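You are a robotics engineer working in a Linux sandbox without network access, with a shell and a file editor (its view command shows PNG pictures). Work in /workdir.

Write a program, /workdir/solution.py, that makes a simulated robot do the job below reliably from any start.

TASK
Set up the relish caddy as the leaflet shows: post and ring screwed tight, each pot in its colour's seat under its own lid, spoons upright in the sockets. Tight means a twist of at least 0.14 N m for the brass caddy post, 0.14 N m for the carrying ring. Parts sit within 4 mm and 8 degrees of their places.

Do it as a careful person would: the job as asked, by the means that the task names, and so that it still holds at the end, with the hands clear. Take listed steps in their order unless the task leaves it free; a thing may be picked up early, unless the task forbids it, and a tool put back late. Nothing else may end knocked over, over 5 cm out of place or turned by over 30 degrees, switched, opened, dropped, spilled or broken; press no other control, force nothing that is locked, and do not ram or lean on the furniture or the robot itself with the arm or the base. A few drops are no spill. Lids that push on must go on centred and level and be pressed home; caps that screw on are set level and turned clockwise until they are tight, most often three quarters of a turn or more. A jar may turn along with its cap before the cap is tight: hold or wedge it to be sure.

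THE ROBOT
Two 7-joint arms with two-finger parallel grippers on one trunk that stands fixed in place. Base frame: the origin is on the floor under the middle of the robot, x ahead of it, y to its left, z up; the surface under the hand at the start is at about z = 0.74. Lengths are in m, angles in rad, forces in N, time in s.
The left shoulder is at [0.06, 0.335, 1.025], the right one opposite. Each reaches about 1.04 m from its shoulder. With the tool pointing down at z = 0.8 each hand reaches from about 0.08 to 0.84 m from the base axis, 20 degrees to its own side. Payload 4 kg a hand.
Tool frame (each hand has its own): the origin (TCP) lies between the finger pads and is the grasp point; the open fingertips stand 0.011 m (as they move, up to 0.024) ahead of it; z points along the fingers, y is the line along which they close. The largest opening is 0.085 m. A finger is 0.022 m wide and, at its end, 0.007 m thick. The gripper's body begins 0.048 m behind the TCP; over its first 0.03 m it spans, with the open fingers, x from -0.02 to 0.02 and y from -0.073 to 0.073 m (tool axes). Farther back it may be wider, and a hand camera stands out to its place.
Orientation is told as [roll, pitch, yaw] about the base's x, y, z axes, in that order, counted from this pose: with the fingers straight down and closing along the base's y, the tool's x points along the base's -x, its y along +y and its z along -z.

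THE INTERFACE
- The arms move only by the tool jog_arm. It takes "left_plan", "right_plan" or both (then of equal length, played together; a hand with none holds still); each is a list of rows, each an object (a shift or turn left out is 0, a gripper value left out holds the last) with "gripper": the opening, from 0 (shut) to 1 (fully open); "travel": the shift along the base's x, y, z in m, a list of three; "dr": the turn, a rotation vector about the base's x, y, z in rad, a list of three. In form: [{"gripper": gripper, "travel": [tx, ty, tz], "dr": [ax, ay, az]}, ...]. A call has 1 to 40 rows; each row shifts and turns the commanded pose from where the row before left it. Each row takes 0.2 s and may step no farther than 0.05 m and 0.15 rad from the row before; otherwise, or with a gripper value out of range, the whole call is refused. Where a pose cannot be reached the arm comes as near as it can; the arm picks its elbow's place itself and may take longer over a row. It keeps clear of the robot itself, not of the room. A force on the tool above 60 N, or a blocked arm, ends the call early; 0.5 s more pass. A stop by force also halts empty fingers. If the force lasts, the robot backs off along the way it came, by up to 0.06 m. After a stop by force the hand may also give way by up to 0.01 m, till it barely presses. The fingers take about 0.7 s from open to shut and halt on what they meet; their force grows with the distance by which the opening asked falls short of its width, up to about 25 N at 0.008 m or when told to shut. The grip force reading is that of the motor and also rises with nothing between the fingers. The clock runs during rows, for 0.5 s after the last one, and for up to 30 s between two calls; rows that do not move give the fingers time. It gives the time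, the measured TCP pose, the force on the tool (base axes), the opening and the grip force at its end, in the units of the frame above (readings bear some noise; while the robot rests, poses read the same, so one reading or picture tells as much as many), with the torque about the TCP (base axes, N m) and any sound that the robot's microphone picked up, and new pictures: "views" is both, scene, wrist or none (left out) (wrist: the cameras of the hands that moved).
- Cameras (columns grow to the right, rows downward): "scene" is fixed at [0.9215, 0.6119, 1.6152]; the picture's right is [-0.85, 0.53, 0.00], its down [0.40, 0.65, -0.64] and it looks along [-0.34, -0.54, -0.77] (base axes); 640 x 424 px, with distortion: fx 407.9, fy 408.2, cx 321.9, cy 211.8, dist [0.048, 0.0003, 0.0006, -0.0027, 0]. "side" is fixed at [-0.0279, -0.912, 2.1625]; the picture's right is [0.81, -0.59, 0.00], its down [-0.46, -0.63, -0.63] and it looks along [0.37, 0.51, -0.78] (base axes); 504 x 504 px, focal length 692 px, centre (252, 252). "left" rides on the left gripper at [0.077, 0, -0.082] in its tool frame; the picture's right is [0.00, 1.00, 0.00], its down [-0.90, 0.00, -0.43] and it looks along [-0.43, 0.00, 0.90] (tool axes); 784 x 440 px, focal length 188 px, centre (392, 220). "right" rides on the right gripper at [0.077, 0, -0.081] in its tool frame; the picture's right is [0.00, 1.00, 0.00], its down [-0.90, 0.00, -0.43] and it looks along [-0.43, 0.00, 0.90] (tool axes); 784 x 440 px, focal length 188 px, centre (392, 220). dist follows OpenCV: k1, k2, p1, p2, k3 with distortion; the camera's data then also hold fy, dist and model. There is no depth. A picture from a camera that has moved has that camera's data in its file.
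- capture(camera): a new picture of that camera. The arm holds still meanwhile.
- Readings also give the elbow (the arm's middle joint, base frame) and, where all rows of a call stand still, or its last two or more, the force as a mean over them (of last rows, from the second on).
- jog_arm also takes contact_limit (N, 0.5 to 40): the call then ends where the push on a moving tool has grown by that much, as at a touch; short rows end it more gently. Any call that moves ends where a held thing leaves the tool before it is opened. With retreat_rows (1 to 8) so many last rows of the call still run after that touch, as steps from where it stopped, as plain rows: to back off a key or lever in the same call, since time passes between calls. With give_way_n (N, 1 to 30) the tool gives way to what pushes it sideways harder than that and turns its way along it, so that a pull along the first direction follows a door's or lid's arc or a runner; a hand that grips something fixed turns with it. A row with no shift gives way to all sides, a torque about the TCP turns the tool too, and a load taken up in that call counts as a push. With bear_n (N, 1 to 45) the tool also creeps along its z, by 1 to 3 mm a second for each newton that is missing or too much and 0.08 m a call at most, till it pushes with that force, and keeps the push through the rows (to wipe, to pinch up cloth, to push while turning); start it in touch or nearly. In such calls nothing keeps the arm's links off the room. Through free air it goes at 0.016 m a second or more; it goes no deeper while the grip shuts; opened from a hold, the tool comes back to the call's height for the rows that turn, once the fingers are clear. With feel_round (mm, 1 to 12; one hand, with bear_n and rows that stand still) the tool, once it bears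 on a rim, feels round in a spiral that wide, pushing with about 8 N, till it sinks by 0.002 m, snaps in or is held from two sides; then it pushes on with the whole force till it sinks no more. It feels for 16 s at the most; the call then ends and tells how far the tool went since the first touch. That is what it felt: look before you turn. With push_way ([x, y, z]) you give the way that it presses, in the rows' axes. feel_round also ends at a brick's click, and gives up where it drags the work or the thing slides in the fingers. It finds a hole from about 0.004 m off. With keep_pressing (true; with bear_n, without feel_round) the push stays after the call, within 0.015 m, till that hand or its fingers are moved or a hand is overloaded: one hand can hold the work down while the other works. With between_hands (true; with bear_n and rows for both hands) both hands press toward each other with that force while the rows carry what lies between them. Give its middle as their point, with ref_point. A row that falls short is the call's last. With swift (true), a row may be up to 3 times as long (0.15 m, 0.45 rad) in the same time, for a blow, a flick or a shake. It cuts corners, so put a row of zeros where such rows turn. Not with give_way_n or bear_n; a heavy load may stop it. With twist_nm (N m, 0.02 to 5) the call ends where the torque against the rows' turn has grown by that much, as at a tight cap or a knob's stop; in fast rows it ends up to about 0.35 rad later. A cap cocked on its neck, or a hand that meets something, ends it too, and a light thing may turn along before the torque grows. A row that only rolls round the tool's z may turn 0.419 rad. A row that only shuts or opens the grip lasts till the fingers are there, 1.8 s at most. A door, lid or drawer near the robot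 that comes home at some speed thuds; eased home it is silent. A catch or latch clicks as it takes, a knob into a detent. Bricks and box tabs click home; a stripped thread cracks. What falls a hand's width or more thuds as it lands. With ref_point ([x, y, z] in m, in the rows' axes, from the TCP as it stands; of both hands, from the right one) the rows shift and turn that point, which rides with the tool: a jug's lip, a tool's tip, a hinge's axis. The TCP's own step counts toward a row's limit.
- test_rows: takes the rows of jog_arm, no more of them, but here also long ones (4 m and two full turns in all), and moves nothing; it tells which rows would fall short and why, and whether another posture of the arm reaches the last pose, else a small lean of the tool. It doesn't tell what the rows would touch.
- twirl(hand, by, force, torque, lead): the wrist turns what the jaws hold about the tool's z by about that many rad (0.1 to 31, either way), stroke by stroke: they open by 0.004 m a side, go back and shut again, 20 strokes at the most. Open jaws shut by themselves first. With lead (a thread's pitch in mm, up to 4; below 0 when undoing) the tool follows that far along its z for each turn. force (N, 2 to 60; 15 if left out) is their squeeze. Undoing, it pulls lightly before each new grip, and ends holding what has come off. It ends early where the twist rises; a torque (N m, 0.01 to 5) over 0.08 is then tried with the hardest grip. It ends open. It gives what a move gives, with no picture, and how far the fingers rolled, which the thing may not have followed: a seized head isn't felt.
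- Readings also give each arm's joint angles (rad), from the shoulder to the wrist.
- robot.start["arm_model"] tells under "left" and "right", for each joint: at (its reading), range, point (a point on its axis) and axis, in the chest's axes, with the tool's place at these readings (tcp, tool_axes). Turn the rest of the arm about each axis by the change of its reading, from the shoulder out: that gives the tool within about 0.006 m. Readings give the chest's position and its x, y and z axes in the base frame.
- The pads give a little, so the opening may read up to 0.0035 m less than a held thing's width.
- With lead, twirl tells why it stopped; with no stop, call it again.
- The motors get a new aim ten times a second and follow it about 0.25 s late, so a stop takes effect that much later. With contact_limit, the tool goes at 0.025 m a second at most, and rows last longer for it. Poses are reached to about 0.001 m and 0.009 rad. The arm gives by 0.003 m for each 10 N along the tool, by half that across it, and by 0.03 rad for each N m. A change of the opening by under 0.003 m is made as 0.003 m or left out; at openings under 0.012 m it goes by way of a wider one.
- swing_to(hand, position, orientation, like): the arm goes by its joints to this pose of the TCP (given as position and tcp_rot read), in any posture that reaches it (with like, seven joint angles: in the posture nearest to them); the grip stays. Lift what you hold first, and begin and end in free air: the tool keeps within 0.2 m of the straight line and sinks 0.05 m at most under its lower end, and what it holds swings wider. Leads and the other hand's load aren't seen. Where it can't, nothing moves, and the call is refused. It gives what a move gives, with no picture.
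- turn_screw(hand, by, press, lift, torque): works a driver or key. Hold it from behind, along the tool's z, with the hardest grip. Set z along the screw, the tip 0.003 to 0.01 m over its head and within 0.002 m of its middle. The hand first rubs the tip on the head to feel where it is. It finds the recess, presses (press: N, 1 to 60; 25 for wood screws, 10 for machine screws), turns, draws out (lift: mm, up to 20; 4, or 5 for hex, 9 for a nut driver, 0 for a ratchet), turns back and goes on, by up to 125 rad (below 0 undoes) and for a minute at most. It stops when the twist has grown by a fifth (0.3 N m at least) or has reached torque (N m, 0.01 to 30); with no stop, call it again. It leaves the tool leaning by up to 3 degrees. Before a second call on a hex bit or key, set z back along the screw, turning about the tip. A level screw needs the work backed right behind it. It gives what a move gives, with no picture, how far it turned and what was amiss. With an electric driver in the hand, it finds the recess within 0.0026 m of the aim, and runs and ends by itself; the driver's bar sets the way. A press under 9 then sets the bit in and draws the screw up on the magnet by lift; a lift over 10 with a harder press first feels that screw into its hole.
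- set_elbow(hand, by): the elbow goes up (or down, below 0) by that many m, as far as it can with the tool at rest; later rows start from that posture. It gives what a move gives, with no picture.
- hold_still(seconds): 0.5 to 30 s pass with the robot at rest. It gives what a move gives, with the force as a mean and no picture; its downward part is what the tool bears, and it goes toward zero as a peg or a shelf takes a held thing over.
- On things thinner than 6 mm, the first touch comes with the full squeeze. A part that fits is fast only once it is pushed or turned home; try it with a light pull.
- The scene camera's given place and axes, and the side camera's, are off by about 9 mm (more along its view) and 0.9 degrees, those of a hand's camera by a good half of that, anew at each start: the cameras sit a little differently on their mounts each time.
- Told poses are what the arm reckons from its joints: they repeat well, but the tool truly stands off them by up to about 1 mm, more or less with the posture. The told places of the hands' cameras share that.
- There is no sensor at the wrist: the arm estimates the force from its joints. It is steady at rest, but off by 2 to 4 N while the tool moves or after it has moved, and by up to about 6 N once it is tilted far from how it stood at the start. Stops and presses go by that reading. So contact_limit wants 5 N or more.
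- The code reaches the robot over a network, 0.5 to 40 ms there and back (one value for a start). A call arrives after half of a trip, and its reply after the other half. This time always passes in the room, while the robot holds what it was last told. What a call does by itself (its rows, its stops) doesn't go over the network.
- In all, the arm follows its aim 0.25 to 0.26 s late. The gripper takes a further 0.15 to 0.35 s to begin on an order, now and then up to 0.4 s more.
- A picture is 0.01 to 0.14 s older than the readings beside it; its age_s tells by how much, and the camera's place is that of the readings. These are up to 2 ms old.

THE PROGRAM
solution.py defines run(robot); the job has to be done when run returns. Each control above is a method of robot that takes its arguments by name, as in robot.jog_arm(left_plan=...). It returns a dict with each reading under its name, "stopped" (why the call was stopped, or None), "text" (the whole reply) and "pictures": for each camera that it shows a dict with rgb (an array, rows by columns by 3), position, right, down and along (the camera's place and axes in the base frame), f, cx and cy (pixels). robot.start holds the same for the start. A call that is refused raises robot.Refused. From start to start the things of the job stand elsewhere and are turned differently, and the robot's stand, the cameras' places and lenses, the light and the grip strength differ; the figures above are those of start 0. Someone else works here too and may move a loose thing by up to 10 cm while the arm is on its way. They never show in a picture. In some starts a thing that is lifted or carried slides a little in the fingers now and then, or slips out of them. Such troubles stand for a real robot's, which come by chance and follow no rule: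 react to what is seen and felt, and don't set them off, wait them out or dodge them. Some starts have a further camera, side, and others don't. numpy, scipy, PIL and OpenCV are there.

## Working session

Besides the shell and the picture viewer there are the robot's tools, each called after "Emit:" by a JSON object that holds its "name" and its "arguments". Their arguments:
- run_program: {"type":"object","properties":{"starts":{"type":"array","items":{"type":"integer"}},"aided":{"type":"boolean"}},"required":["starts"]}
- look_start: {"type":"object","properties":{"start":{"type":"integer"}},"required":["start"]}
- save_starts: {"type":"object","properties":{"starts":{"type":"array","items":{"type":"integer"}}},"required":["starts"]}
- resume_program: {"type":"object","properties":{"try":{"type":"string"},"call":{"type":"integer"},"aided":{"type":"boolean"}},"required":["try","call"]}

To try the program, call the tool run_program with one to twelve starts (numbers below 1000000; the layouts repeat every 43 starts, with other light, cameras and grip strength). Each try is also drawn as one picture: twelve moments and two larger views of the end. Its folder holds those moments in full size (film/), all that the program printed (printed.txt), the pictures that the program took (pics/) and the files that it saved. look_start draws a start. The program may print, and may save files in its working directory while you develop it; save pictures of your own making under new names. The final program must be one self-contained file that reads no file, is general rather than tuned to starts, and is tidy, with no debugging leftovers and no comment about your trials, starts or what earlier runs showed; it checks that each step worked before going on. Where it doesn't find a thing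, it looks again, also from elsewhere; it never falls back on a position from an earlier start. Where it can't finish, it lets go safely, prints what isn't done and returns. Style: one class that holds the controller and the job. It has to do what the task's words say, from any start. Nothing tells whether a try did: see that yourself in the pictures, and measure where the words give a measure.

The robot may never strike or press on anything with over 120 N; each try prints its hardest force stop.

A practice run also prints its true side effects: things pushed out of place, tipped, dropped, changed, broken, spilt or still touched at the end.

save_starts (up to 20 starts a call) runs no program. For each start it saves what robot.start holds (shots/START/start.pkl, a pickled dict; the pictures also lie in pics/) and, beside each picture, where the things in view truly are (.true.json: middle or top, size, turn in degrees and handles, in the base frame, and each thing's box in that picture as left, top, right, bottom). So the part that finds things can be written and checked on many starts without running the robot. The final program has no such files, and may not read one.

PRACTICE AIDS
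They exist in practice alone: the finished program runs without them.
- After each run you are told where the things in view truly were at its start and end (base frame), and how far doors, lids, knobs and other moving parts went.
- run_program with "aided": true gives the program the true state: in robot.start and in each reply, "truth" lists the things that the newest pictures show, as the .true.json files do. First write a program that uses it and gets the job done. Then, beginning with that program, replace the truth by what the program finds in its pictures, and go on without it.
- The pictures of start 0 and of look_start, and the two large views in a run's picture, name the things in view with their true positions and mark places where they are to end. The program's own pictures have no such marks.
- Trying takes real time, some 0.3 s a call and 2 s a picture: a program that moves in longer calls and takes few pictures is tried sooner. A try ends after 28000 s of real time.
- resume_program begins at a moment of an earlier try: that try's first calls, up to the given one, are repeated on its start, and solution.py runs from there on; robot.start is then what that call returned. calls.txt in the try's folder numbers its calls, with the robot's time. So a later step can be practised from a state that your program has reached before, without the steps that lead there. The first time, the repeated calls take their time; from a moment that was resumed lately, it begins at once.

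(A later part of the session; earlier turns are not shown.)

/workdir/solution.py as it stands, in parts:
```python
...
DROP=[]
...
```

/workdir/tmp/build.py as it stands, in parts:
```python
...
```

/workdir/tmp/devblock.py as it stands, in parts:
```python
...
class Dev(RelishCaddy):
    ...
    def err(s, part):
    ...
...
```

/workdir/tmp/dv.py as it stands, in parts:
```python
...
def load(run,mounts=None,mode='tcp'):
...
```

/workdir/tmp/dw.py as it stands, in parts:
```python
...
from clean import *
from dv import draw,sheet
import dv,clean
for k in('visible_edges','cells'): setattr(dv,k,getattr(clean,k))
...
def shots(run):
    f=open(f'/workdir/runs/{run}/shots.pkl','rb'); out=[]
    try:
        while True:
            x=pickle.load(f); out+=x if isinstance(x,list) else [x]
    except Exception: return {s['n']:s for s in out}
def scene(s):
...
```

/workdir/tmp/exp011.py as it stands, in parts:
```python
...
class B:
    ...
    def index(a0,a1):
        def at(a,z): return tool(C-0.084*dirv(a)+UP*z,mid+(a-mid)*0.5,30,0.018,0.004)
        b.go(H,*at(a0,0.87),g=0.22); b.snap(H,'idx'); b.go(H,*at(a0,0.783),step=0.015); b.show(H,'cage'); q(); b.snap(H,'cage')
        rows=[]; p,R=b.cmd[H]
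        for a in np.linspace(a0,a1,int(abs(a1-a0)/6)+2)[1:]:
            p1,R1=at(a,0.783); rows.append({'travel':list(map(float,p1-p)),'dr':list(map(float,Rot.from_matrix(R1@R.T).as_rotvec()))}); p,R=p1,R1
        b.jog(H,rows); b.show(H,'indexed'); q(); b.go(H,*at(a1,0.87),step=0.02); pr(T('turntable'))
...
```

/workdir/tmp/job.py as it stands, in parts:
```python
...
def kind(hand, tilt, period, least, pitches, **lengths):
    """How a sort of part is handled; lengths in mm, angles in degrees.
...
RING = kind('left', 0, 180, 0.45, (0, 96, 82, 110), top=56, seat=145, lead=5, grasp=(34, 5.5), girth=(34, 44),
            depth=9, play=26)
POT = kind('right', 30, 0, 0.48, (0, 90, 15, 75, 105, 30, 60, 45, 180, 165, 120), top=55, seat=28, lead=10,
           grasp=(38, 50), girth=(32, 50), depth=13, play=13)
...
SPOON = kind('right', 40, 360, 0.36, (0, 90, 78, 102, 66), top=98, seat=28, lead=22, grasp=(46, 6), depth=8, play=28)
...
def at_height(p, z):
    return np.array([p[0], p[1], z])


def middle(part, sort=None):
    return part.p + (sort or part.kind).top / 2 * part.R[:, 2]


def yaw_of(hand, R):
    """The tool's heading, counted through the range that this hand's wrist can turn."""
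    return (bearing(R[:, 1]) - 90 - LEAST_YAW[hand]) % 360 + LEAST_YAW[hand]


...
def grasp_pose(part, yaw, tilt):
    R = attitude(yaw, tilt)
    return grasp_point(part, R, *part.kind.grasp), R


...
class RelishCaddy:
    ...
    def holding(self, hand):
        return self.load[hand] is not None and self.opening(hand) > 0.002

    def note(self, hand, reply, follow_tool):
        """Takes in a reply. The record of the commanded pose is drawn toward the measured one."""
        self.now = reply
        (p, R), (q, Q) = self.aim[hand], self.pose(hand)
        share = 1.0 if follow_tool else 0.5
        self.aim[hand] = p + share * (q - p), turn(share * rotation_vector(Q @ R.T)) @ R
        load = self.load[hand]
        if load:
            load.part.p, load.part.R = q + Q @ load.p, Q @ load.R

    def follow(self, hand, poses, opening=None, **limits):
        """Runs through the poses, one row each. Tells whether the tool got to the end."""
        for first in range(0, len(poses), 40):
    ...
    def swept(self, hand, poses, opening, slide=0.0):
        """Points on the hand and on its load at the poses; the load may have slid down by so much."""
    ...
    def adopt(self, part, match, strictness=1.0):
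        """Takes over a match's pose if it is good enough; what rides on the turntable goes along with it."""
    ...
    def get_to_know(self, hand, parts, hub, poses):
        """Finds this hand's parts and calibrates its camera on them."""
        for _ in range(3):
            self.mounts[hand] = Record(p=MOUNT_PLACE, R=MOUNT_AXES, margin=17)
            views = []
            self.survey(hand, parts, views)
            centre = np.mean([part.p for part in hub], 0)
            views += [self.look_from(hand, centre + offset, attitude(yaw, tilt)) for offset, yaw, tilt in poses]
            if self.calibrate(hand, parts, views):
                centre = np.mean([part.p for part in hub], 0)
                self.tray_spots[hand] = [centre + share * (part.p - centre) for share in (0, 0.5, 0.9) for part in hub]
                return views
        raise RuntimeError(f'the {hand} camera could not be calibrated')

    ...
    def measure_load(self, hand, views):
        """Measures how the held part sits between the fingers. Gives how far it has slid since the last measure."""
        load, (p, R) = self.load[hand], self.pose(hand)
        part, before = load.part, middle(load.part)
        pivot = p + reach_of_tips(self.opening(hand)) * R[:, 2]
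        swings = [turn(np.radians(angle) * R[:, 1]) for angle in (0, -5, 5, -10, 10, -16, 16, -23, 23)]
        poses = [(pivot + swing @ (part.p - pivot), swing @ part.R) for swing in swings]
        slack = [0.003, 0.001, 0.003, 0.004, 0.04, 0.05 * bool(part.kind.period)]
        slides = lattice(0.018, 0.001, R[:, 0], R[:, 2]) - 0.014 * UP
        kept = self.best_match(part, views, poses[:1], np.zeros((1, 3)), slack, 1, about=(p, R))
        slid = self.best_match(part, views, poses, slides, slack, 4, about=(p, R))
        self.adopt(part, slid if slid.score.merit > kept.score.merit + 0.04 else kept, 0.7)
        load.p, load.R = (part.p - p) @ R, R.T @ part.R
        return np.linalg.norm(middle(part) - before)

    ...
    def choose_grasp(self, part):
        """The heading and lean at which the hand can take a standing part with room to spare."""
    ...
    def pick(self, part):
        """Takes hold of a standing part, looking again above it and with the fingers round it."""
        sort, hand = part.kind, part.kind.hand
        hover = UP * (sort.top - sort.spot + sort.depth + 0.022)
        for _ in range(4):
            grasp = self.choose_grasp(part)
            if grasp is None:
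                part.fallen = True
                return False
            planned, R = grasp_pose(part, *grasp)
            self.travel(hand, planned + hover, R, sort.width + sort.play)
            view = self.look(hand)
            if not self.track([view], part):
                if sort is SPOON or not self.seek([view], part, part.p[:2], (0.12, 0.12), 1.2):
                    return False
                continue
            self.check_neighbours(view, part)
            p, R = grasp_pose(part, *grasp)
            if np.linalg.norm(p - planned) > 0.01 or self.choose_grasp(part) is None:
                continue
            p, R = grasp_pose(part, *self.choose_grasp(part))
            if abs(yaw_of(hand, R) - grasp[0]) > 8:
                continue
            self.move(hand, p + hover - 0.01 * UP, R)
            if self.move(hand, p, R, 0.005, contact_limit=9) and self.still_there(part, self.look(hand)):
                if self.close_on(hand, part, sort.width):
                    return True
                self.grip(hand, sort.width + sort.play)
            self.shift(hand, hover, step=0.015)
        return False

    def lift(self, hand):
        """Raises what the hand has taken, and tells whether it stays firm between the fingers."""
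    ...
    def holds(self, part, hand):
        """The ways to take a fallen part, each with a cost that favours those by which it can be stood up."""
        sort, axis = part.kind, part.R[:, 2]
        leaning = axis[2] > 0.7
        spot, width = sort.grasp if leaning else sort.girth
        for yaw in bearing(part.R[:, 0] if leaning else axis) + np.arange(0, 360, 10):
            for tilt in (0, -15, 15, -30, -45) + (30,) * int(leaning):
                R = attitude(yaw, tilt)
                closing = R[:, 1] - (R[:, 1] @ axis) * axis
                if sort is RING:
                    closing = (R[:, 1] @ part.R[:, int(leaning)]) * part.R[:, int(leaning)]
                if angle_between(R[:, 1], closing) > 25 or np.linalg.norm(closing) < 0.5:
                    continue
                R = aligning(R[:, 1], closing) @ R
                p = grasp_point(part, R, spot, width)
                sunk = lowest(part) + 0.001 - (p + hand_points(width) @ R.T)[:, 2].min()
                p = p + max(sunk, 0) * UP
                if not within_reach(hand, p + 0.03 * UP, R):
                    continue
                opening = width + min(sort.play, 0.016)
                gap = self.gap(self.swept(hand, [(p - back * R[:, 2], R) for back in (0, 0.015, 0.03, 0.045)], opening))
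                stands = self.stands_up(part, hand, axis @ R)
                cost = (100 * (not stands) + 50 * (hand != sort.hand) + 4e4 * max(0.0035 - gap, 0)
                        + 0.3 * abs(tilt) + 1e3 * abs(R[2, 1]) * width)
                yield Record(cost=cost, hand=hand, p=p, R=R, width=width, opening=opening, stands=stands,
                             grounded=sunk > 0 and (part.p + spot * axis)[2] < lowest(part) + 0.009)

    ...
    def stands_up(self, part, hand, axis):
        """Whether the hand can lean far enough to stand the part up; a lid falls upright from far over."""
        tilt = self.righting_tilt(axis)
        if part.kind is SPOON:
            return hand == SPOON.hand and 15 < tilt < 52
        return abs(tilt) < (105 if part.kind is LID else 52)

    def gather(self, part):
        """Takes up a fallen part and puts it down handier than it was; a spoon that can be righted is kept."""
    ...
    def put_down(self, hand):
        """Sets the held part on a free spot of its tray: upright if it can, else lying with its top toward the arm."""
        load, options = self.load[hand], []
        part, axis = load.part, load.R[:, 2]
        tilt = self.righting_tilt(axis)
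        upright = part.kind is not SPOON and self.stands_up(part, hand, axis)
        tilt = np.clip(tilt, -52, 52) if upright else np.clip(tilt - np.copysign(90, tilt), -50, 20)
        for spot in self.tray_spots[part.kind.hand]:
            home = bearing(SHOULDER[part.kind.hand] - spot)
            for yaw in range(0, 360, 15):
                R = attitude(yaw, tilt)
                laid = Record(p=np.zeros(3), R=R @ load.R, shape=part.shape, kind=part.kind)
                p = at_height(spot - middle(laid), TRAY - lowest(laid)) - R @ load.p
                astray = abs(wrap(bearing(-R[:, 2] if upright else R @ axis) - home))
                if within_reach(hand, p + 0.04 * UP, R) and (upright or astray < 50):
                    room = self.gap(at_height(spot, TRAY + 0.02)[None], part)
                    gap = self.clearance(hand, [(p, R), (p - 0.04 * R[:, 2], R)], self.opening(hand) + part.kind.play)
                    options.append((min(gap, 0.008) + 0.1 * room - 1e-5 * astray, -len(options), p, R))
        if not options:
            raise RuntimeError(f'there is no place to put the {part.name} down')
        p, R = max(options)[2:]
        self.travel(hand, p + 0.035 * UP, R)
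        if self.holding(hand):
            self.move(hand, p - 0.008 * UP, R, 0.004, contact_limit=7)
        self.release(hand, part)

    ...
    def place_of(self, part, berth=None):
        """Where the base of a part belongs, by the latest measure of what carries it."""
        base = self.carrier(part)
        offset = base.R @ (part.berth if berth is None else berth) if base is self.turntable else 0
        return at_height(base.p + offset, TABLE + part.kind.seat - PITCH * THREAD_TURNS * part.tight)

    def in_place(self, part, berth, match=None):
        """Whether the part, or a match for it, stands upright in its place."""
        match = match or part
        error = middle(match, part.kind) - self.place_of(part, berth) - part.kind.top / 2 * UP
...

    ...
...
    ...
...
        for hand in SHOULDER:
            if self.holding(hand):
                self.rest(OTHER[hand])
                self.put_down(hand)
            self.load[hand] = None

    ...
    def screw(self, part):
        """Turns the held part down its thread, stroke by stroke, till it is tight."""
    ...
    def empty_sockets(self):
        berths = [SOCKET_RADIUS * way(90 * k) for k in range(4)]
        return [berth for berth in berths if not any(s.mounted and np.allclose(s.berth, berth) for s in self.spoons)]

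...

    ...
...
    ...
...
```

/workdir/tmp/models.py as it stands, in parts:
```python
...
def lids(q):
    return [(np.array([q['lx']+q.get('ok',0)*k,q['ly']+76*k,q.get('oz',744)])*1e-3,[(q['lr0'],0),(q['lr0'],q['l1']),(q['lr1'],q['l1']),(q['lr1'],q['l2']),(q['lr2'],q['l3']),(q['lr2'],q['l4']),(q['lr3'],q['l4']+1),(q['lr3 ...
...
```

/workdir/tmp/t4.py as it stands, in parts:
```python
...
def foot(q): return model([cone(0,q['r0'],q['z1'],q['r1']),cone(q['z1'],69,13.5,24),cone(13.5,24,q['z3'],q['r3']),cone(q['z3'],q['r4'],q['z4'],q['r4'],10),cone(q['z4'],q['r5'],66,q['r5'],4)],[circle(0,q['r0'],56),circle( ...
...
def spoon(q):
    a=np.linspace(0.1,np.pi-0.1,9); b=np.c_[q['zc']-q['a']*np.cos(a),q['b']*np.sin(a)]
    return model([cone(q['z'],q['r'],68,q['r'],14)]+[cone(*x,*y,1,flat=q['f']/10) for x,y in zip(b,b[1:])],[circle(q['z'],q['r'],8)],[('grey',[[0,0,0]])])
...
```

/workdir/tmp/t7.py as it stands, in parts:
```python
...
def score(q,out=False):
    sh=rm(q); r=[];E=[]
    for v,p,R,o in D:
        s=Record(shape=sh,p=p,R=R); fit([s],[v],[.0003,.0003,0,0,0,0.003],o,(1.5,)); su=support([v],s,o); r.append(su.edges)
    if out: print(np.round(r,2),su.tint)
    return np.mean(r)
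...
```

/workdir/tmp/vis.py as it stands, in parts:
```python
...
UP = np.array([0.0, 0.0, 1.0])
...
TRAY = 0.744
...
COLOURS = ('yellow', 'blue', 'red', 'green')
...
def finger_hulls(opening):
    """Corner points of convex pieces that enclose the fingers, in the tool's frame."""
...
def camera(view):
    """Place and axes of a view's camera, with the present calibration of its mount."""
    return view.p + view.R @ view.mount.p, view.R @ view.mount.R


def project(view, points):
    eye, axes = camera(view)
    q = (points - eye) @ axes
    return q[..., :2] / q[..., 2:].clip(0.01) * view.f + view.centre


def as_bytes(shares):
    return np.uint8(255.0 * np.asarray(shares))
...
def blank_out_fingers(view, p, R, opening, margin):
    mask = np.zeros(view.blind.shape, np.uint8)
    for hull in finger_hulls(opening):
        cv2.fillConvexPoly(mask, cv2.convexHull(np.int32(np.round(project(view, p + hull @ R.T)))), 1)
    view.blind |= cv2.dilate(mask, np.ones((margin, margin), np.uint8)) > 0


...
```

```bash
        loose = part.kind is SPOON
        return (np.linalg.norm(error[:2]) < (0.0065 if loose else 0.004) and abs(error[2]) < 0.003
                and angle_between(match.R[:, 2], UP) < (8 if loose else 5))

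    def carrying_pose(self, hand, base, yaw):
        """The tool's pose at which the held part stands upright with its base at the given point."""
        load, R = self.load[hand], self.aim[hand][1]
        R = aligning(R @ load.R[:, 2], UP) @ R
        R = spin(yaw - yaw_of(hand, R)) @ R
        return base - R @ load.p, R

    def heading_for(self, part):
        """The tool's heading while the part is set in; a threaded part leaves the wrist room to turn clockwise."""
        if part.kind in (POT, LID):
            return self.facing(part.berth)
        return self.front() + 20 if part.kind is SPOON else 40 if part is self.turntable else 290

    def measure_place(self, part, own, across):
        """Measures what the part is to go on, and brings the other hand's view in line. Tells whether it was seen."""
        table = self.turntable
        if part is table:
            return self.still_there(self.foot, across)
        if not self.track([own], table) and not self.seek([own, across], table, table.p[:2], (0.12, 0.12)):
            return False
        across.mount = Record(**vars(across.mount))
        fit([table], [across], [0] * 6, self.known(), mount_slack=[0.002] * 3 + [0.003] * 3)
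        if part.kind in (RING, LID):
            self.track([own, across], self.carrier(part), 0.002)
        return True

    def set_in(self, part):
        """Lines the held part up over its place and lowers it. Tells whether it went all the way in."""
        sort, hand = part.kind, part.kind.hand
        for nudge in NUDGES:
            yaw = self.heading_for(part)
            planned, R = self.carrying_pose(hand, self.place_of(part) + (sort.lead + 0.024) * UP, yaw)
            if not (self.travel(hand, planned, R) and self.holding(hand)):
                return False
            across = self.look_across(OTHER[hand], self.place_of(part) + (0.024 + sort.top / 2) * UP)
            own = self.look(hand)
            if not (self.holding(hand) and self.measure_place(part, own, across)):
                return False
            slid = self.measure_load(hand, [own, across])
            mouth = self.place_of(part) + (sort.lead + 0.004) * UP + spin(yaw) @ [*nudge, 0] * 1e-3
            p, R = self.carrying_pose(hand, mouth, yaw)
            if np.linalg.norm((p - planned)[:2]) > 0.012 or slid > 0.009:
                self.rest(OTHER[hand])
                continue
            if self.move(hand, p, R, 0.005, contact_limit=7):
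                for _ in range(3):
                    error = (mouth - part.p) * [1, 1, 0]
                    if np.linalg.norm(error) < 0.0004:
                        break
                    self.shift(hand, 0.6 * error)
                self.shift(hand, -(sort.lead + 0.008) * UP, step=0.003, contact_limit=7)
            if not self.holding(hand):
                return False
            if part.p[2] < TABLE + sort.seat + 0.0025:
                part.p, part.mounted = self.place_of(part), True
                return True
            self.move(hand, at_height(self.aim[hand][0], planned[2]), step=0.01)
        return False

    def sits_right(self, part, views):
        """Tells whether the views show the released part in its place."""
        slack = [0.003, 0.003, 0.003, 0.04, 0.04, 0.2 * bool(part.kind.period)]
        poses = [(self.place_of(part), aligning(part.R[:, 2], UP) @ part.R)]
        match = self.best_match(part, views, poses, lattice(0.003, 0.001), slack, 1)
        self.report(part, match)
        return match.score.merit > 0.75 * part.kind.least and self.in_place(part, part.berth, match)

    def confirm(self, part):
        """Checks with both cameras that a released part sits in its place."""
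        hand = part.kind.hand
        views = [self.look(hand), self.look_across(OTHER[hand], self.place_of(part) + (0.024 + part.kind.top / 2) * UP)]
        self.rest(OTHER[hand])
        self.track(views[:1], self.turntable)
        return self.sits_right(part, views)

    def install(self, part):
        """Brings a part to its place, from wherever it stands or falls on the way."""
        hand = part.kind.hand
        for _ in range(9):
            if part.fallen:
                self.gather(part)
            else:
                self.make_way(part)
                if self.pick(part) and not self.lift(hand) and self.holding(hand):
                    self.put_down(hand)
            if self.holding(hand) and self.set_in(part):
                if part.kind in (POST, RING):
                    self.screw(part)
                self.release(hand, part)
                part.done = self.confirm(part)
            if not part.done:
                self.drop_everything()
                part.mounted = False
                self.find_again(part)
                part.done = part.mounted and part.tight == (part.kind in (POST, RING))
                if part.tight and not part.done:
                    break
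            if part.done:
                return
        raise RuntimeError(f'the {part.name} does not go into its place')

    def drop_everything(self):
        """Puts down what a hand still holds, with the other hand out of the way."""
        for hand in SHOULDER:
            if self.holding(hand):
                self.rest(OTHER[hand])
                self.put_down(hand)
            self.load[hand] = None

    # The stand

    def settle_foot(self):
        """Measures the foot from above, and draws it nearer if the ring could not be turned over it."""
        foot = self.foot
        foot.mounted = False
        for _ in range(5):
            tilt = 0 if within_reach('left', at_height(foot.p, 0.86), attitude(40)) else 15
            view = self.look_from('left', at_height(foot.p, 0.86), attitude(40, tilt))
            if not self.track([view], foot):
                self.find_again(foot)
                continue
            goal = foot.p.copy()
            while not within_reach('left', at_height(goal, 0.955), attitude(40)) and goal[0] > 0.5:
                goal[0] -= 0.002
            if goal[0] == foot.p[0]:
                foot.mounted = foot.done = True
                return
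            if self.pick(foot):
                self.shift('left', 0.004 * UP)
                self.shift('left', (goal - foot.p) * [1, 1, 0] - [0.004, 0, 0], step=0.005)
                self.shift('left', -0.007 * UP, step=0.002, contact_limit=12)
                foot.p = at_height(foot.p, TABLE)
                self.release('left', foot)
        raise RuntimeError('the foot could not be set within reach')

    def tight(self):
        """Tries the thread with the twist asked for. The fingers end open."""
        reply = self.robot.twirl(hand='left', by=0.8, force=40, torque=TWIST, lead=1e3 * PITCH)
        self.note('left', reply, True)
        return 'rose to the torque' in reply['text']

    def screw(self, part):
        """Turns the held part down its thread, stroke by stroke, till it is tight."""
        sort, hand, turned = part.kind, 'left', 0.0
        self.rest('right')
        axis = self.aim[hand][0] + self.aim[hand][1] @ self.load[hand].p
        self.load[hand] = None
        while turned < 360 * (THREAD_TURNS + 3):
            (p, R), yaw = self.aim[hand], yaw_of(hand, self.aim[hand][1])
            stroke = yaw - 50
            if turned < 360 * THREAD_TURNS - 5:
                stroke = min(stroke, 360 * THREAD_TURNS - turned)
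            angles = np.linspace(0, stroke, int(stroke / 8.3) + 2)[1:]
            poses = [(axis + spin(-a) @ (p - axis) - UP * PITCH * a / 360, spin(-a) @ R) for a in angles]
            free = self.follow(hand, poses, twist_nm=0.4)
            turned += yaw - yaw_of(hand, self.aim[hand][1])
            axis[2] = TABLE + sort.seat - PITCH * min(turned / 360, THREAD_TURNS)
            part.tight = bool(turned > 360 * THREAD_TURNS - 5 or not free) and self.tight()
            yaw = yaw_of(hand, self.aim[hand][1])
            part.p, part.R = axis.copy(), spin(yaw)
            if part.tight:
                return
            self.grip(hand, 0.056 if sort is RING else 0.038)
            self.move(hand, *grasp_pose(part, 290 - (290 - yaw) % sort.period if sort.period else 290, 0))
            self.grip(hand, 0)
            if abs(self.opening(hand) - sort.width) > 0.0035:
                break
        self.release(hand, part)
        raise RuntimeError(f'the {part.name} does not get tight')

    # The load

    def front(self):
        """The heading at which the right hand works best on the turntable."""
        return bearing(self.turntable.p - SHOULDER['right']) - 15

    def facing(self, berth):
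        """The heading from a place on the turntable toward its middle."""
        return self.front() + wrap(bearing(-self.turntable.R @ berth) - self.front())

    def cage_pose(self, heading, z):
        """The right hand's pose with its fingertips on both sides of the socket that faces the heading."""
        R = attitude((heading + self.front()) / 2, 30)
        socket = at_height(self.turntable.p, z) - SOCKET_RADIUS * way(heading)
        return socket - R[:, 2] * (reach_of_tips(0.018) - 0.004), R

    def empty_sockets(self):
        berths = [SOCKET_RADIUS * way(90 * k) for k in range(4)]
        return [berth for berth in berths if not any(s.mounted and np.allclose(s.berth, berth) for s in self.spoons)]

    def nearest_socket(self, spoon):
        return min(self.empty_sockets(), key=lambda berth: np.linalg.norm(self.place_of(spoon, berth) - spoon.p))

    def watch_turntable(self):
        """Measures the turntable from the front."""
        place = at_height(self.turntable.p, 0.885) - 0.075 * way(self.front())
        if not self.track([self.look_from('right', place, attitude(self.front(), 20))], self.turntable):
            self.find_again(self.turntable)

    def present(self, berth, heading, tolerance):
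        """Turns the turntable, by an empty socket between the fingers, till a place on it faces the heading."""
        hand, low = 'right', TABLE + 0.043
        for _ in range(6):
            needed = wrap(heading - self.facing(berth))
            if abs(needed) < tolerance:
                return
            front = self.front()
            start = min((self.facing(socket) for socket in self.empty_sockets()),
                        key=lambda a: abs(a + np.clip(needed, -100, 100) / 2 - front))
            end = np.clip(start + needed, front - 55, front + 55)
            self.travel(hand, *self.cage_pose(start, low + 0.045), 0.026)
            if self.move(hand, *self.cage_pose(start, low), 0.005, contact_limit=8):
                self.grip(hand, 0.018)
                arc = np.linspace(start, end, int(abs(end - start) / 6) + 2)[1:]
                self.follow(hand, [self.cage_pose(a, low) for a in arc])
                self.grip(hand, 0.026)
                moved = Record(p=self.turntable.p, R=spin(end - start) @ self.turntable.R, score=Record(merit=1.0))
                self.adopt(self.turntable, moved)
            self.shift(hand, -0.06 * self.aim[hand][1][:, 2], step=0.015)
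            self.watch_turntable()
        raise RuntimeError('the turntable does not turn as it should')

    # The job

    def make_way(self, part):
        """Gets the place of a part ready for it."""
        self.rest(OTHER[part.kind.hand])
        if part is self.turntable:
            self.settle_foot()
        elif part.kind in (POT, LID):
            self.present(part.berth, self.front(), 12)
        elif part.kind is SPOON:
            heading = self.front() + 45
            part.berth = min(self.empty_sockets(), key=lambda berth: (heading + 20 - self.facing(berth)) % 360)
            self.present(part.berth, heading, 10)

    def prepare(self):
        """Finds all the parts and calibrates both hand cameras."""
        for hand in SHOULDER:
            self.take_up_posture(hand)
        self.rest('left')
        views = self.get_to_know('right', self.pots + self.lids, self.pots + self.lids, [
            ([0, 0, 0.145], -170, 0), ([0, 0, 0.145], -85, 0), ([0, 0, 0.145], 0, 0),
            ([0.03, 0, 0.12], 25, 30), ([0.11, -0.06, 0.15], 0, 30), ([0.11, 0.06, 0.15], 0, 30)])
        self.find_spoons(views[-2:])
        self.rest('right')
        self.get_to_know('left', self.parts[:4], [self.turntable], [
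            ([0, 0, 0.135], 280, 0), ([0, 0, 0.135], 195, 0), ([0, 0, 0.135], 110, 0), ([0.03, -0.08, 0.145], 25, 0)])

    def assemble(self):
        """Installs what is not yet in place, in the leaflet's order; of like parts the nearest goes first."""
        for group in [self.turntable], [self.post], [self.ring], self.pots, self.lids, self.spoons:
            while not all(part.done for part in group):
                waiting = [part for part in group if not part.done]
                self.install(min(waiting, key=lambda part: np.linalg.norm(part.p - self.foot.p)))

    def inspect(self):
        """Looks at the loaded caddy from all round, and tells whether everything sits in its place."""
        self.watch_turntable()
        top = at_height(self.turntable.p, 0.84)
        views = [self.look('right'), self.look_across('right', top + 0.04 * way(-130) + 0.03 * UP)]
        self.rest('right')
        views += [self.look_across('left', top + 0.04 * way(130) + 0.03 * UP), *self.look_over('left', top, 0.2)]
        self.rest('left')
        for part in self.pots + self.lids + self.spoons:
            if not self.sits_right(part, views):
                part.mounted = False
                self.find_again(part)
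                part.done = part.mounted
        return all(part.done for part in self.parts)

    def let_go(self):
        """Puts down what is held and draws both hands back."""
        try:
            self.drop_everything()
        except (RuntimeError, self.robot.Refused) as trouble:
            print('Trouble while putting down:', trouble)
        for hand in SHOULDER:
            self.rest(hand)

    def run(self):
        try:
            self.prepare()
            for _ in range(3):
                self.assemble()
                if self.inspect():
                    break
        except (RuntimeError, self.robot.Refused) as trouble:
            print('Stopped:', trouble)
        self.let_go()
        undone = [part.name for part in self.parts if not part.done]
        print('Not done: ' + ', '.join(undone) if undone else 'The caddy is set up.')


def run(robot):
    RelishCaddy(robot).run()
E
cat > tmp/devblock.py <<'E'


# ---- practice-only logging ----
import pickle, time, traceback, random
TRUE = {'foot': 'caddy foot', 'turntable': 'caddy turntable', 'post': 'brass caddy post', 'ring': 'carrying ring'}
def tname(n): return TRUE.get(n) or ('relish spoon' if 'spoon' in n else n.replace(' pot', ' relish pot').replace(' lid', ' pot lid'))
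def r1(v): return '[' + ' '.join('%.1f' % x for x in v) + ']'
LOG = open('log.txt', 'w')
def log(*a): print(*a, file=LOG, flush=True)
class Spy:
    def __init__(s, robot): s.r = robot; s.start = robot.start; s.Refused = robot.Refused; s.n = 0; s.truth = robot.start.get('truth'); s.pic = None; s.live = None
    def __getattr__(s, k):
        def call(**kw):
            s.n += 1
            out = getattr(s.r, k)(**kw)
            s.live = out.get('truth')
            if k == 'capture': s.truth = out.get('truth'); s.pic = out['pictures'][kw['camera']]
            elif k != 'test_rows':
                t = ' | '.join(l for l in out['text'].split('\n') if l and not l.startswith(('left_', 'right_', 'chest', 'time_s')) and 'joints allow' not in l and 'changed by as much' not in l)
                if t: log('   |', s.n, k, t[:260])
            return out
        return call
class Dev(RelishCaddy):
    shots = property(lambda s: s.__dict__.setdefault('_f', None) or s.__dict__.update(_f=open('shots.pkl', 'wb')) or s._f)
    def err(s, part):
        T = [t for t in s.robot.truth or [] if t['name'] == tname(part.name) and 'rack' not in part.name]
        if not T or part.p is None: return ''
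        c = middle(part)
        t = min(T, key=lambda t: np.linalg.norm(c - t['centre']))
        e = ' err' + r1((c - t['centre']) * 1000)
        tl = np.degrees(np.arccos(np.clip(part.R[2, 2], -1, 1)))
        if t['tilt'] or tl > .5: e += ' tilt %.1f/true %s' % (tl, t['tilt'])
        if part.kind.period and part.kind is not SPOON: e += ' dyaw %.1f' % wrap(bearing(part.R[:, 0]) - t['yaw'], part.kind.period)
        return e
    def say(s, *a): log('%d %.0fs' % (s.robot.n, s.now['time_s']), *a)
    def look(s, hand):
        v = super().look(hand); pic = dict(s.robot.pic); pic['rgb'] = cv2.imencode('.png', pic['rgb'])[1]
        pickle.dump(dict(n=s.robot.n, poses={h: (*s.pose(h), s.opening(h)) for h in SHOULDER}, loads={h: L and (L.part.name, L.p, L.R) for h, L in s.load.items()}, berths=[p.berth for p in s.parts], pic=pic, hand=hand, tcp=v.p, opening=s.opening(hand), mount=dict(vars(s.mounts[hand])), truth=s.robot.truth,
                            parts=[(p.name, p.p, p.R, p.mounted) for p in s.parts], state=s.state()), s.shots); s.shots.flush()
        return v
    def state(s): return pickle.dumps(([dict({k: v for k, v in vars(p).items() if k not in ('shape', 'kind')}, full=p.kind is SPOON and lowest(Record(shape=p.shape, p=np.zeros(3), R=np.eye(3))) < .01) for p in s.parts], {h: vars(m) for h, m in s.mounts.items()}, s.aim, s.tray_spots))
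    def adopt(s, part, match, *a):
        old = part.p; ok = super().adopt(part, match, *a); sc = match.score
        if hasattr(sc, 'edges'):
            d = '' if old is None else ' d%.1f' % (1000 * np.linalg.norm(match.p - old))
            s.say('    ', traceback.extract_stack()[-2].name, part.name, 'ok' if ok else 'NOT', '%.2f/%.2f/%.2f' % (sc.edges, sc.tint, sc.share) + d + s.err(Record(name=part.name, kind=part.kind, p=match.p, R=match.R)))
        elif not ok: s.say('     NOTHING', part.name)
        return ok
    def report(s, part, match):
        sc = match.score
        if not hasattr(sc, 'edges'): return s.say('     NOTHING', part.name)
        s.say('    ', traceback.extract_stack()[-2].name, part.name, '%.2f/%.2f/%.2f' % (sc.edges, sc.tint, sc.share), 'd' + r1(1000 * (middle(match, part.kind) - middle(part))), s.err(Record(name=part.name, kind=part.kind, p=match.p, R=match.R)))
    states = {}
    def install(s, part):
        s.states[s.robot.n] = s.state(); pickle.dump(s.states, open('states.pkl', 'wb')); super().install(part)
    def classify(s, part):
        super().classify(part); s.say('  FOUND', part.name, r1(middle(part) * 1000), 'mounted' if part.mounted else 'fallen' if part.fallen else 'standing', 'cpu', round(time.process_time()))
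        s.states[s.robot.n] = s.state(); pickle.dump(s.states, open('states.pkl', 'wb'))
    def calibrate(s, hand, parts, views):
        ok = super().calibrate(hand, parts, views); m = s.mounts[hand]
        s.say('calibrate', hand, ok, r1((m.p - MOUNT_PLACE) * 1000), np.round(np.degrees(rotation_vector(m.R @ MOUNT_AXES.T)), 2), s.err(parts[1])); return ok
    def close_on(s, hand, part, width):
        ok = super().close_on(hand, part, width)
        if part.fallen or not ok: s.say('  GRASP', part.name, hand, ok, s.opening(hand), 'yaw %.0f tilt %.0f z %.4f' % (yaw_of(hand, s.aim[hand][1]), -np.degrees(np.arcsin(s.aim[hand][1][2, 0])), s.aim[hand][0][2]))
        return ok
    dropped = set()
    def travel(s, hand, p, R, opening=None):
        L = s.load[hand]
        if L and L.part.name not in s.dropped and any(k in L.part.name for k in DROP):
            s.dropped.add(L.part.name); s.armed = True
        return super().travel(hand, p, R, opening)
    armed = False
    def follow(s, hand, poses, opening=None, **lim):
        if s.armed and len(poses) > 4:
            s.armed = False; rnd = random.Random(str(s.aim['left'][0]) + str(s.robot.n)); k = rnd.randint(1, min(len(poses) - 1, 36)); rows = []; p, R = s.aim[hand]
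            for q, Q in poses[:k + 2]:
                rows.append({'travel': (q - p).tolist(), 'dr': rotation_vector(Q @ R.T).tolist()}); p, R = q, Q
            rows[max(0, k - 2)]['gripper'] = min(1, (s.opening(hand) + .02) / .085)
            s.note(hand, s.robot.jog_arm(**{hand + '_plan': rows}), True); s.say('  INJECT drop', s.load[hand].part.name, r1(middle(s.load[hand].part) * 1000), k, len(poses))
            super().follow(hand, [s.aim[hand]] * 2); super().follow(hand, [s.aim[hand]], 0); return False
        ok = super().follow(hand, poses, opening, **lim); L = s.load[hand]
        if L and s.robot.live and s.opening(hand) > .002:
            T = [t for t in s.robot.live if t['name'] == tname(L.part.name)]; p, R = s.pose(hand)
            if T:
                t = min(T, key=lambda t: np.linalg.norm(p - t['centre'])); q = (t['centre'] - p) @ R * 1000
                if not hasattr(L, 'q'): L.q = q
                if np.linalg.norm(q - L.q) > 2.5: s.say('  SLID', L.part.name, r1(q - L.q), 'tilt', t['tilt'], 'at', t['centre']); L.q = q
        fn = [f.name for f in traceback.extract_stack()]
        if 'contact_limit' in lim and ('gather' in fn or 'put_down' in fn): s.say('  touch', 'free' if ok else 'stop', r1((poses[-1][0] - s.pose(hand)[0]) * 1000), 'F', s.now[hand + '_wrist_force'])
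        elif 'contact_limit' in lim and (L or not ok) and not (ok and L and L.part.p[2] > TABLE + L.part.kind.seat + .005): s.say('  lower', 'free' if ok else 'stop', L and L.part is not s.foot and r1((L.part.p - s.place_of(L.part)) * 1000), 'F', s.now[hand + '_wrist_force'], 'o', s.opening(hand))
        elif not ok and 'twist_nm' not in lim: s.say('  SHORT', hand, r1((poses[-1][0] - s.pose(hand)[0]) * 1000), s.now[hand + '_joint angles'], 'o', s.opening(hand))
        return ok
    def screw(s, part):
        if not QUICK: return super().screw(part)
        s.rest('right'); s.load['left'] = None; part.tight = True; globals()['THREAD_TURNS'] = 0
def _trace(name):
    f = getattr(Dev, name)
    def g(s, *a, **k):
        s.say(name, *[x.name for x in a if hasattr(x, 'name')]); return f(s, *a, **k)
    setattr(Dev, name, g)
for _n in TRACED: _trace(_n)
def restore(job, state):
    parts, mounts, job.aim, job.tray_spots = pickle.loads(state)
    for p, d in zip(job.parts, parts):
        vars(p).update(d)
        if d['full']: p.shape = spoon_model()
    if job.rack.p is not None: job.rack.shape = rack_model()
    job.mounts = {h: Record(**m) for h, m in mounts.items()}
def run(robot):
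    t0 = time.time(); job = Dev(Spy(robot))
    try:
        if STATE:
            restore(job, __import__('base64').b64decode(STATE[1])); job.robot.n = STATE[0]; job.prepare = lambda: None
            job.dropped = {p.name for p in job.parts if p.fallen}
        job.run()
    except Exception: traceback.print_exc(file=__import__('sys').stdout)
    print('real', round(time.time() - t0), 'cpu', round(time.process_time()), 'MB', __import__('resource').getrusage(0).ru_maxrss // 1000)
E
cat > tmp/build.py <<'E'
"""build.py [dev] [drop=pot,lid] [quick] [from=RUNDIR:CALL]"""
import sys
d='/workdir/tmp/'
s=open(d+'vis.py').read().rstrip()+'\n\n\n'+open(d+'job.py').read()
open(d+'clean.py','w').write(s)
A=dict((a.split('=')+[''])[:2] for a in sys.argv[1:])
if 'dev' in A:
    names=[n for n in 'pick set_in screw find_again present confirm settle_foot gather put_down inspect'.split() if 'def %s('%n in s]
    state=None
    if 'from' in A:
        import pickle,base64
        run,call=A['from'].split(':')
        st=pickle.load(open('/workdir/runs/%s/states.pkl'%run,'rb')); n=max(k for k in st if k<=int(call)); print('resume at call',n)
        state=(n,base64.b64encode(st[n]).decode())
    s+='\nSTATE=%r\nTRACED=%r\nDROP=%r\nQUICK=%r'%(state,names,[k for k in A.get('drop','').split(',') if k],'quick' in A)+open(d+'devblock.py').read()
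open('/workdir/solution.py','w').write(s)
E
cat > tmp/dig.py <<'E'
import sys,re,glob
lim=float(sys.argv[2]) if len(sys.argv)>2 else 3.2
for d in sorted(glob.glob('/workdir/runs/%s*'%sys.argv[1])):
    print('==',d.split('/')[-1])
    for l in open(d+'/log.txt'):
        l=l.rstrip(); show=False
        m=re.search(r'err\[([^\]]*)\]',l)
        if m and max(abs(float(x)) for x in m.group(1).split())>lim and not (' seek ' in l and int(l.split()[0])<25) and 'still_there spoon' not in l: show=True
        m=re.search(r'lower \w+ \[([^\]]*)\]',l)
        if m and abs(float(m.group(1).split()[2]))>2.5 and 'foot' not in l: show=True
        if re.search(r'NOT|find_again|gather|put_down|SLID|lower stop None|FOUND|GRASP|INJECT|seek_fallen|SHORT|calibrate \w+ False',l) or not re.match(r'\d+ \d+s',l): show=True
        if 'torque grew' in l or 'rose to the torque' in l: show=False
        if show: print(re.sub(r' +',' ',l)[:135])
E
python3 tmp/build.py dev; python3 -c "
import sys; sys.path.insert(0,'tmp'); import clean"; awk 'length>120' tmp/clean.py | wc -l; wc -l tmp/clean.py
```

```text
5
1422 tmp/clean.py
```

```bash
cd /workdir; cat > tmp/ed.py <<'E'
class F:
    def __init__(s,n): s.p='/workdir/tmp/'+n; s.s=open(s.p).read()
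    def __call__(s,a,b):
        assert s.s.count(a)==1,(s.s.count(a),a); s.s=s.s.replace(a,b); open(s.p,'w').write(s.s)
E
cd tmp; python3 - <<'E'
from ed import F
v=F('vis.py'); j=F('job.py'); d=F('devblock.py')
v('''    for hull in finger_hulls(opening):
        cv2.fillConvexPoly(mask, cv2.convexHull(np.int32(np.round(project(view, p + hull @ R.T)))), 1)
''','''    eye, axes = camera(view)
    for hull in finger_hulls(opening):
        corners = p + hull @ R.T
        if ((corners - eye) @ axes[:, 2]).max() > 0.01:
            cv2.fillConvexPoly(mask, cv2.convexHull(np.int32(np.round(project(view, corners)))), 1)
''')
j('''            load.part.p, load.part.R = q + Q @ load.p, Q @ load.R
''','''            load.part.p, load.part.R = q + Q @ load.p, Q @ load.R
            if 'left the tool' in reply['text']:
                self.load[hand] = None
''')
j('''            if grasp is None:
                part.fallen = True
                return False
''','''            if grasp is None:
                return False
''')
j('''            p, R = grasp_pose(part, *grasp)
            if np.linalg.norm(p - planned) > 0.01 or self.choose_grasp(part) is None:
                continue
            p, R = grasp_pose(part, *self.choose_grasp(part))
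            if abs(yaw_of(hand, R) - grasp[0]) > 8:
                continue
''','''            fresh = self.choose_grasp(part)
            if fresh is None or abs(fresh[0] - grasp[0]) > 8:
                continue
            p, R = grasp_pose(part, *fresh)
            if np.linalg.norm(p - planned) > 0.01:
                continue
''')
j('''            if part.fallen:
                self.gather(part)
            else:
                self.make_way(part)
                if self.pick(part) and not self.lift(hand) and self.holding(hand):
                    self.put_down(hand)
''','''            if not part.fallen or np.linalg.norm((middle(part) - self.foot.p)[:2]) > 0.16:
                self.make_way(part)
            if part.fallen or self.choose_grasp(part) is None:
                self.gather(part)
            elif self.pick(part) and not self.lift(hand):
                self.drop_everything()
''')
j("return hand == SPOON.hand and 15 < tilt < 52","return hand == SPOON.hand and part.berth.any() and 15 < tilt < 52")
j('''                gap = self.gap(self.swept(hand, [(p - back * R[:, 2], R) for back in (0, 0.015, 0.03, 0.045)], opening))
''','''                way_in = [(p - min(back, 0.045) * R[:, 2] + max(back - 0.045, 0) * UP, R) for back in np.arange(7) * 0.015]
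                gap = self.gap(self.swept(hand, way_in, opening))
''')
j('''        for spot in self.tray_spots[part.kind.hand]:
''','''        spots = self.tray_spots[part.kind.hand]
        for spot in spots:
            room = self.gap(at_height(spot, TRAY + 0.02)[None], part) - 0.2 * np.linalg.norm(spot - spots[0])
''')
j('''                    room = self.gap(at_height(spot, TRAY + 0.02)[None], part)
''','')
j('''                self.tray_spots[hand] = [centre + share * (part.p - centre) for share in (0, 0.5, 0.9) for part in hub]
''','''                self.tray_spots[hand] = [centre] + [centre + share * (part.p - centre) for share in (0.5, 0.9) for part in hub]
''')
j('''        if part.kind is SPOON:
            part.berth = self.nearest_socket(part) if self.in_place(part, self.nearest_socket(part)) else part.berth
''','''        if part.kind is SPOON:
            part.berth = next((berth for berth in self.empty_sockets() if self.in_place(part, berth)), part.berth)
''')
j('''    def nearest_socket(self, spoon):
        return min(self.empty_sockets(), key=lambda berth: np.linalg.norm(self.place_of(spoon, berth) - spoon.p))

''','')
d("part.tight = True; globals()['THREAD_TURNS'] = 0","part.tight = True; globals()['THREAD_TURNS'] = 0; RING.seat = 0.149")
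w=F('dw.py')
w("from dv import draw,sheet","from dv import draw,sheet\nimport time")
E
cd ..; python3 tmp/build.py dev; cd tmp; cat > t9.py <<'E'
from dw import *
import glob,os
for r in sorted(glob.glob('/workdir/runs/017*'))[1:4]:
    r=os.path.basename(r); S=shots(r); out=[]
    for n,s in list(S.items()):
        h=s['hand']
        if s['loads'][h] and 'spoon' not in s['loads'][h][0]:
            job,v=scene(s); part=job.load[h].part; t=time.time(); sc=[]
            ad=job.adopt; job.adopt=lambda p,m,*a:(sc.append(m.score),ad(p,m,*a))
            d=job.measure_load(h,[v]); print(r,n,part.name,'%.1f'%(d*1000),'%.2f/%.2f/%.2f'%(sc[0].edges,sc[0].tint,sc[0].share),err(v,part)[:3],'%.1fs'%(time.time()-t))
E
python3 t9.py
```

```text
017_start20 43 turntable 0.5 0.65/0.99/0.69 [0.2 0.4 0.1] 0.5s
017_start20 60 post 1.6 0.54/0.99/0.75 [-0.5  0.3  0.9] 0.2s
017_start20 102 ring 0.3 0.35/0.99/0.29 [ 0.3 -0.1  1. ] 0.2s
017_start20 163 red pot 33.5 0.59/0.89/0.94 [ 1.4  0.9 -4.9] 0.2s
017_start27 43 turntable 0.4 0.69/0.99/0.66 [-0.3  0.7  0.2] 0.5s
017_start27 60 post 0.7 0.54/0.99/0.76 [-1.1  0.1  0.3] 0.2s
017_start27 102 ring 22.4 0.38/0.99/0.75 [ -7.1  17.1 -12.4] 0.2s
017_start27 160 red pot 1.5 0.74/0.63/0.78 [-1.2 -0.2  1.2] 0.2s
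017_start27 185 blue pot 0.4 0.80/0.64/0.79 [-0.4  0.6  0.5] 0.2s
017_start27 211 yellow pot 0.9 0.83/0.75/0.79 [-1.1  0.6  1. ] 0.2s
017_start27 236 green pot 1.1 0.79/0.57/0.79 [-0.3  0.4  0.2] 0.2s
017_start27 253 green lid 2.4 0.53/0.74/0.69 [-1.8 -0.2  0.8] 0.2s
017_start27 278 red lid 1.2 0.58/0.98/0.68 [0.  0.2 0.8] 0.2s
017_start27 306 blue lid 1.0 0.57/0.94/0.71 [-1.5 -0.2  1. ] 0.2s
017_start27 331 yellow lid 2.6 0.72/0.99/0.71 [-1.8 -0.7  1.3] 0.2s
017_start32 43 turntable 1.2 0.68/0.99/0.67 [-0.3  1.7  0.2] 0.5s
017_start32 60 post 1.1 0.60/0.99/0.76 [0.5 2.  0.5] 0.2s
017_start32 100 ring 21.1 0.33/0.99/0.72 [ -4.   12.  -17.2] 0.2s
017_start32 161 red pot 0.5 0.78/0.75/0.78 [-1.3 -0.9  0.2] 0.2s
017_start32 187 blue pot 0.2 0.82/0.68/0.79 [-0.6 -0.8  0.9] 0.2s
017_start32 213 yellow pot 0.6 0.80/0.83/0.80 [-0.2 -0.2 -0. ] 0.2s
017_start32 238 green pot 0.2 0.81/0.58/0.79 [-0.8 -0.1  0.1] 0.2s
017_start32 255 green lid 2.7 0.60/0.85/0.70 [-2.  -0.7  0.7] 0.2s
017_start32 280 red lid 3.2 0.59/0.99/0.70 [-2.7 -1.5  1.6] 0.2s
017_start32 308 blue lid 2.0 0.60/0.98/0.70 [-1.9 -1.1  0.9] 0.2s
017_start32 333 yellow lid 1.8 0.68/0.99/0.70 [-1.3 -0.9  0.3] 0.2s
```

```bash
cd /workdir/tmp; python3 - <<'E'
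from ed import F
j=F('job.py'); d=F('devblock.py'); b=F('build.py')
j("        self.adopt(part, slid if slid.score.merit > kept.score.merit + 0.04 else kept, 0.7)\n","        moved = slid.score.merit > max(kept.score.merit + 0.04, part.kind.least)\n        self.adopt(part, slid if moved else kept, 0.7)\n")
d('''pickle.dump(s.states, open('states.pkl', 'wb')); super().install(part)
''','''pickle.dump(s.states, open('states.pkl', 'wb'))
        if UNTIL and UNTIL in part.name: raise RuntimeError('until')
        try: super().install(part)
        except RuntimeError as e:
            if not DROP or part.kind.hand == 'left': raise
            print('SKIP', e); s.say('  SKIP', e); s.drop_everything(); part.done = True
            if part.p is None: part.p = np.array([0.3, -0.6, 0.74])
            if part.kind is POT: lid = s.lids[COLOURS.index(part.name.split()[0])]; lid.done = True
''')
d("    def screw(s, part):","    def inspect(s): return True if DROP else super().inspect()\n    def screw(s, part):")
b("s+='\\nSTATE=","s+='\\nUNTIL=%r'%A.get('until')+'\\nSTATE=")
F('dig.py')("FOUND|","FOUND|SKIP|")
E
cd ..; python3 tmp/build.py dev drop=turntable,post,ring quick until=pot; python3 -c "import solution"; rm -f log.txt
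```

```text
(no output)
```

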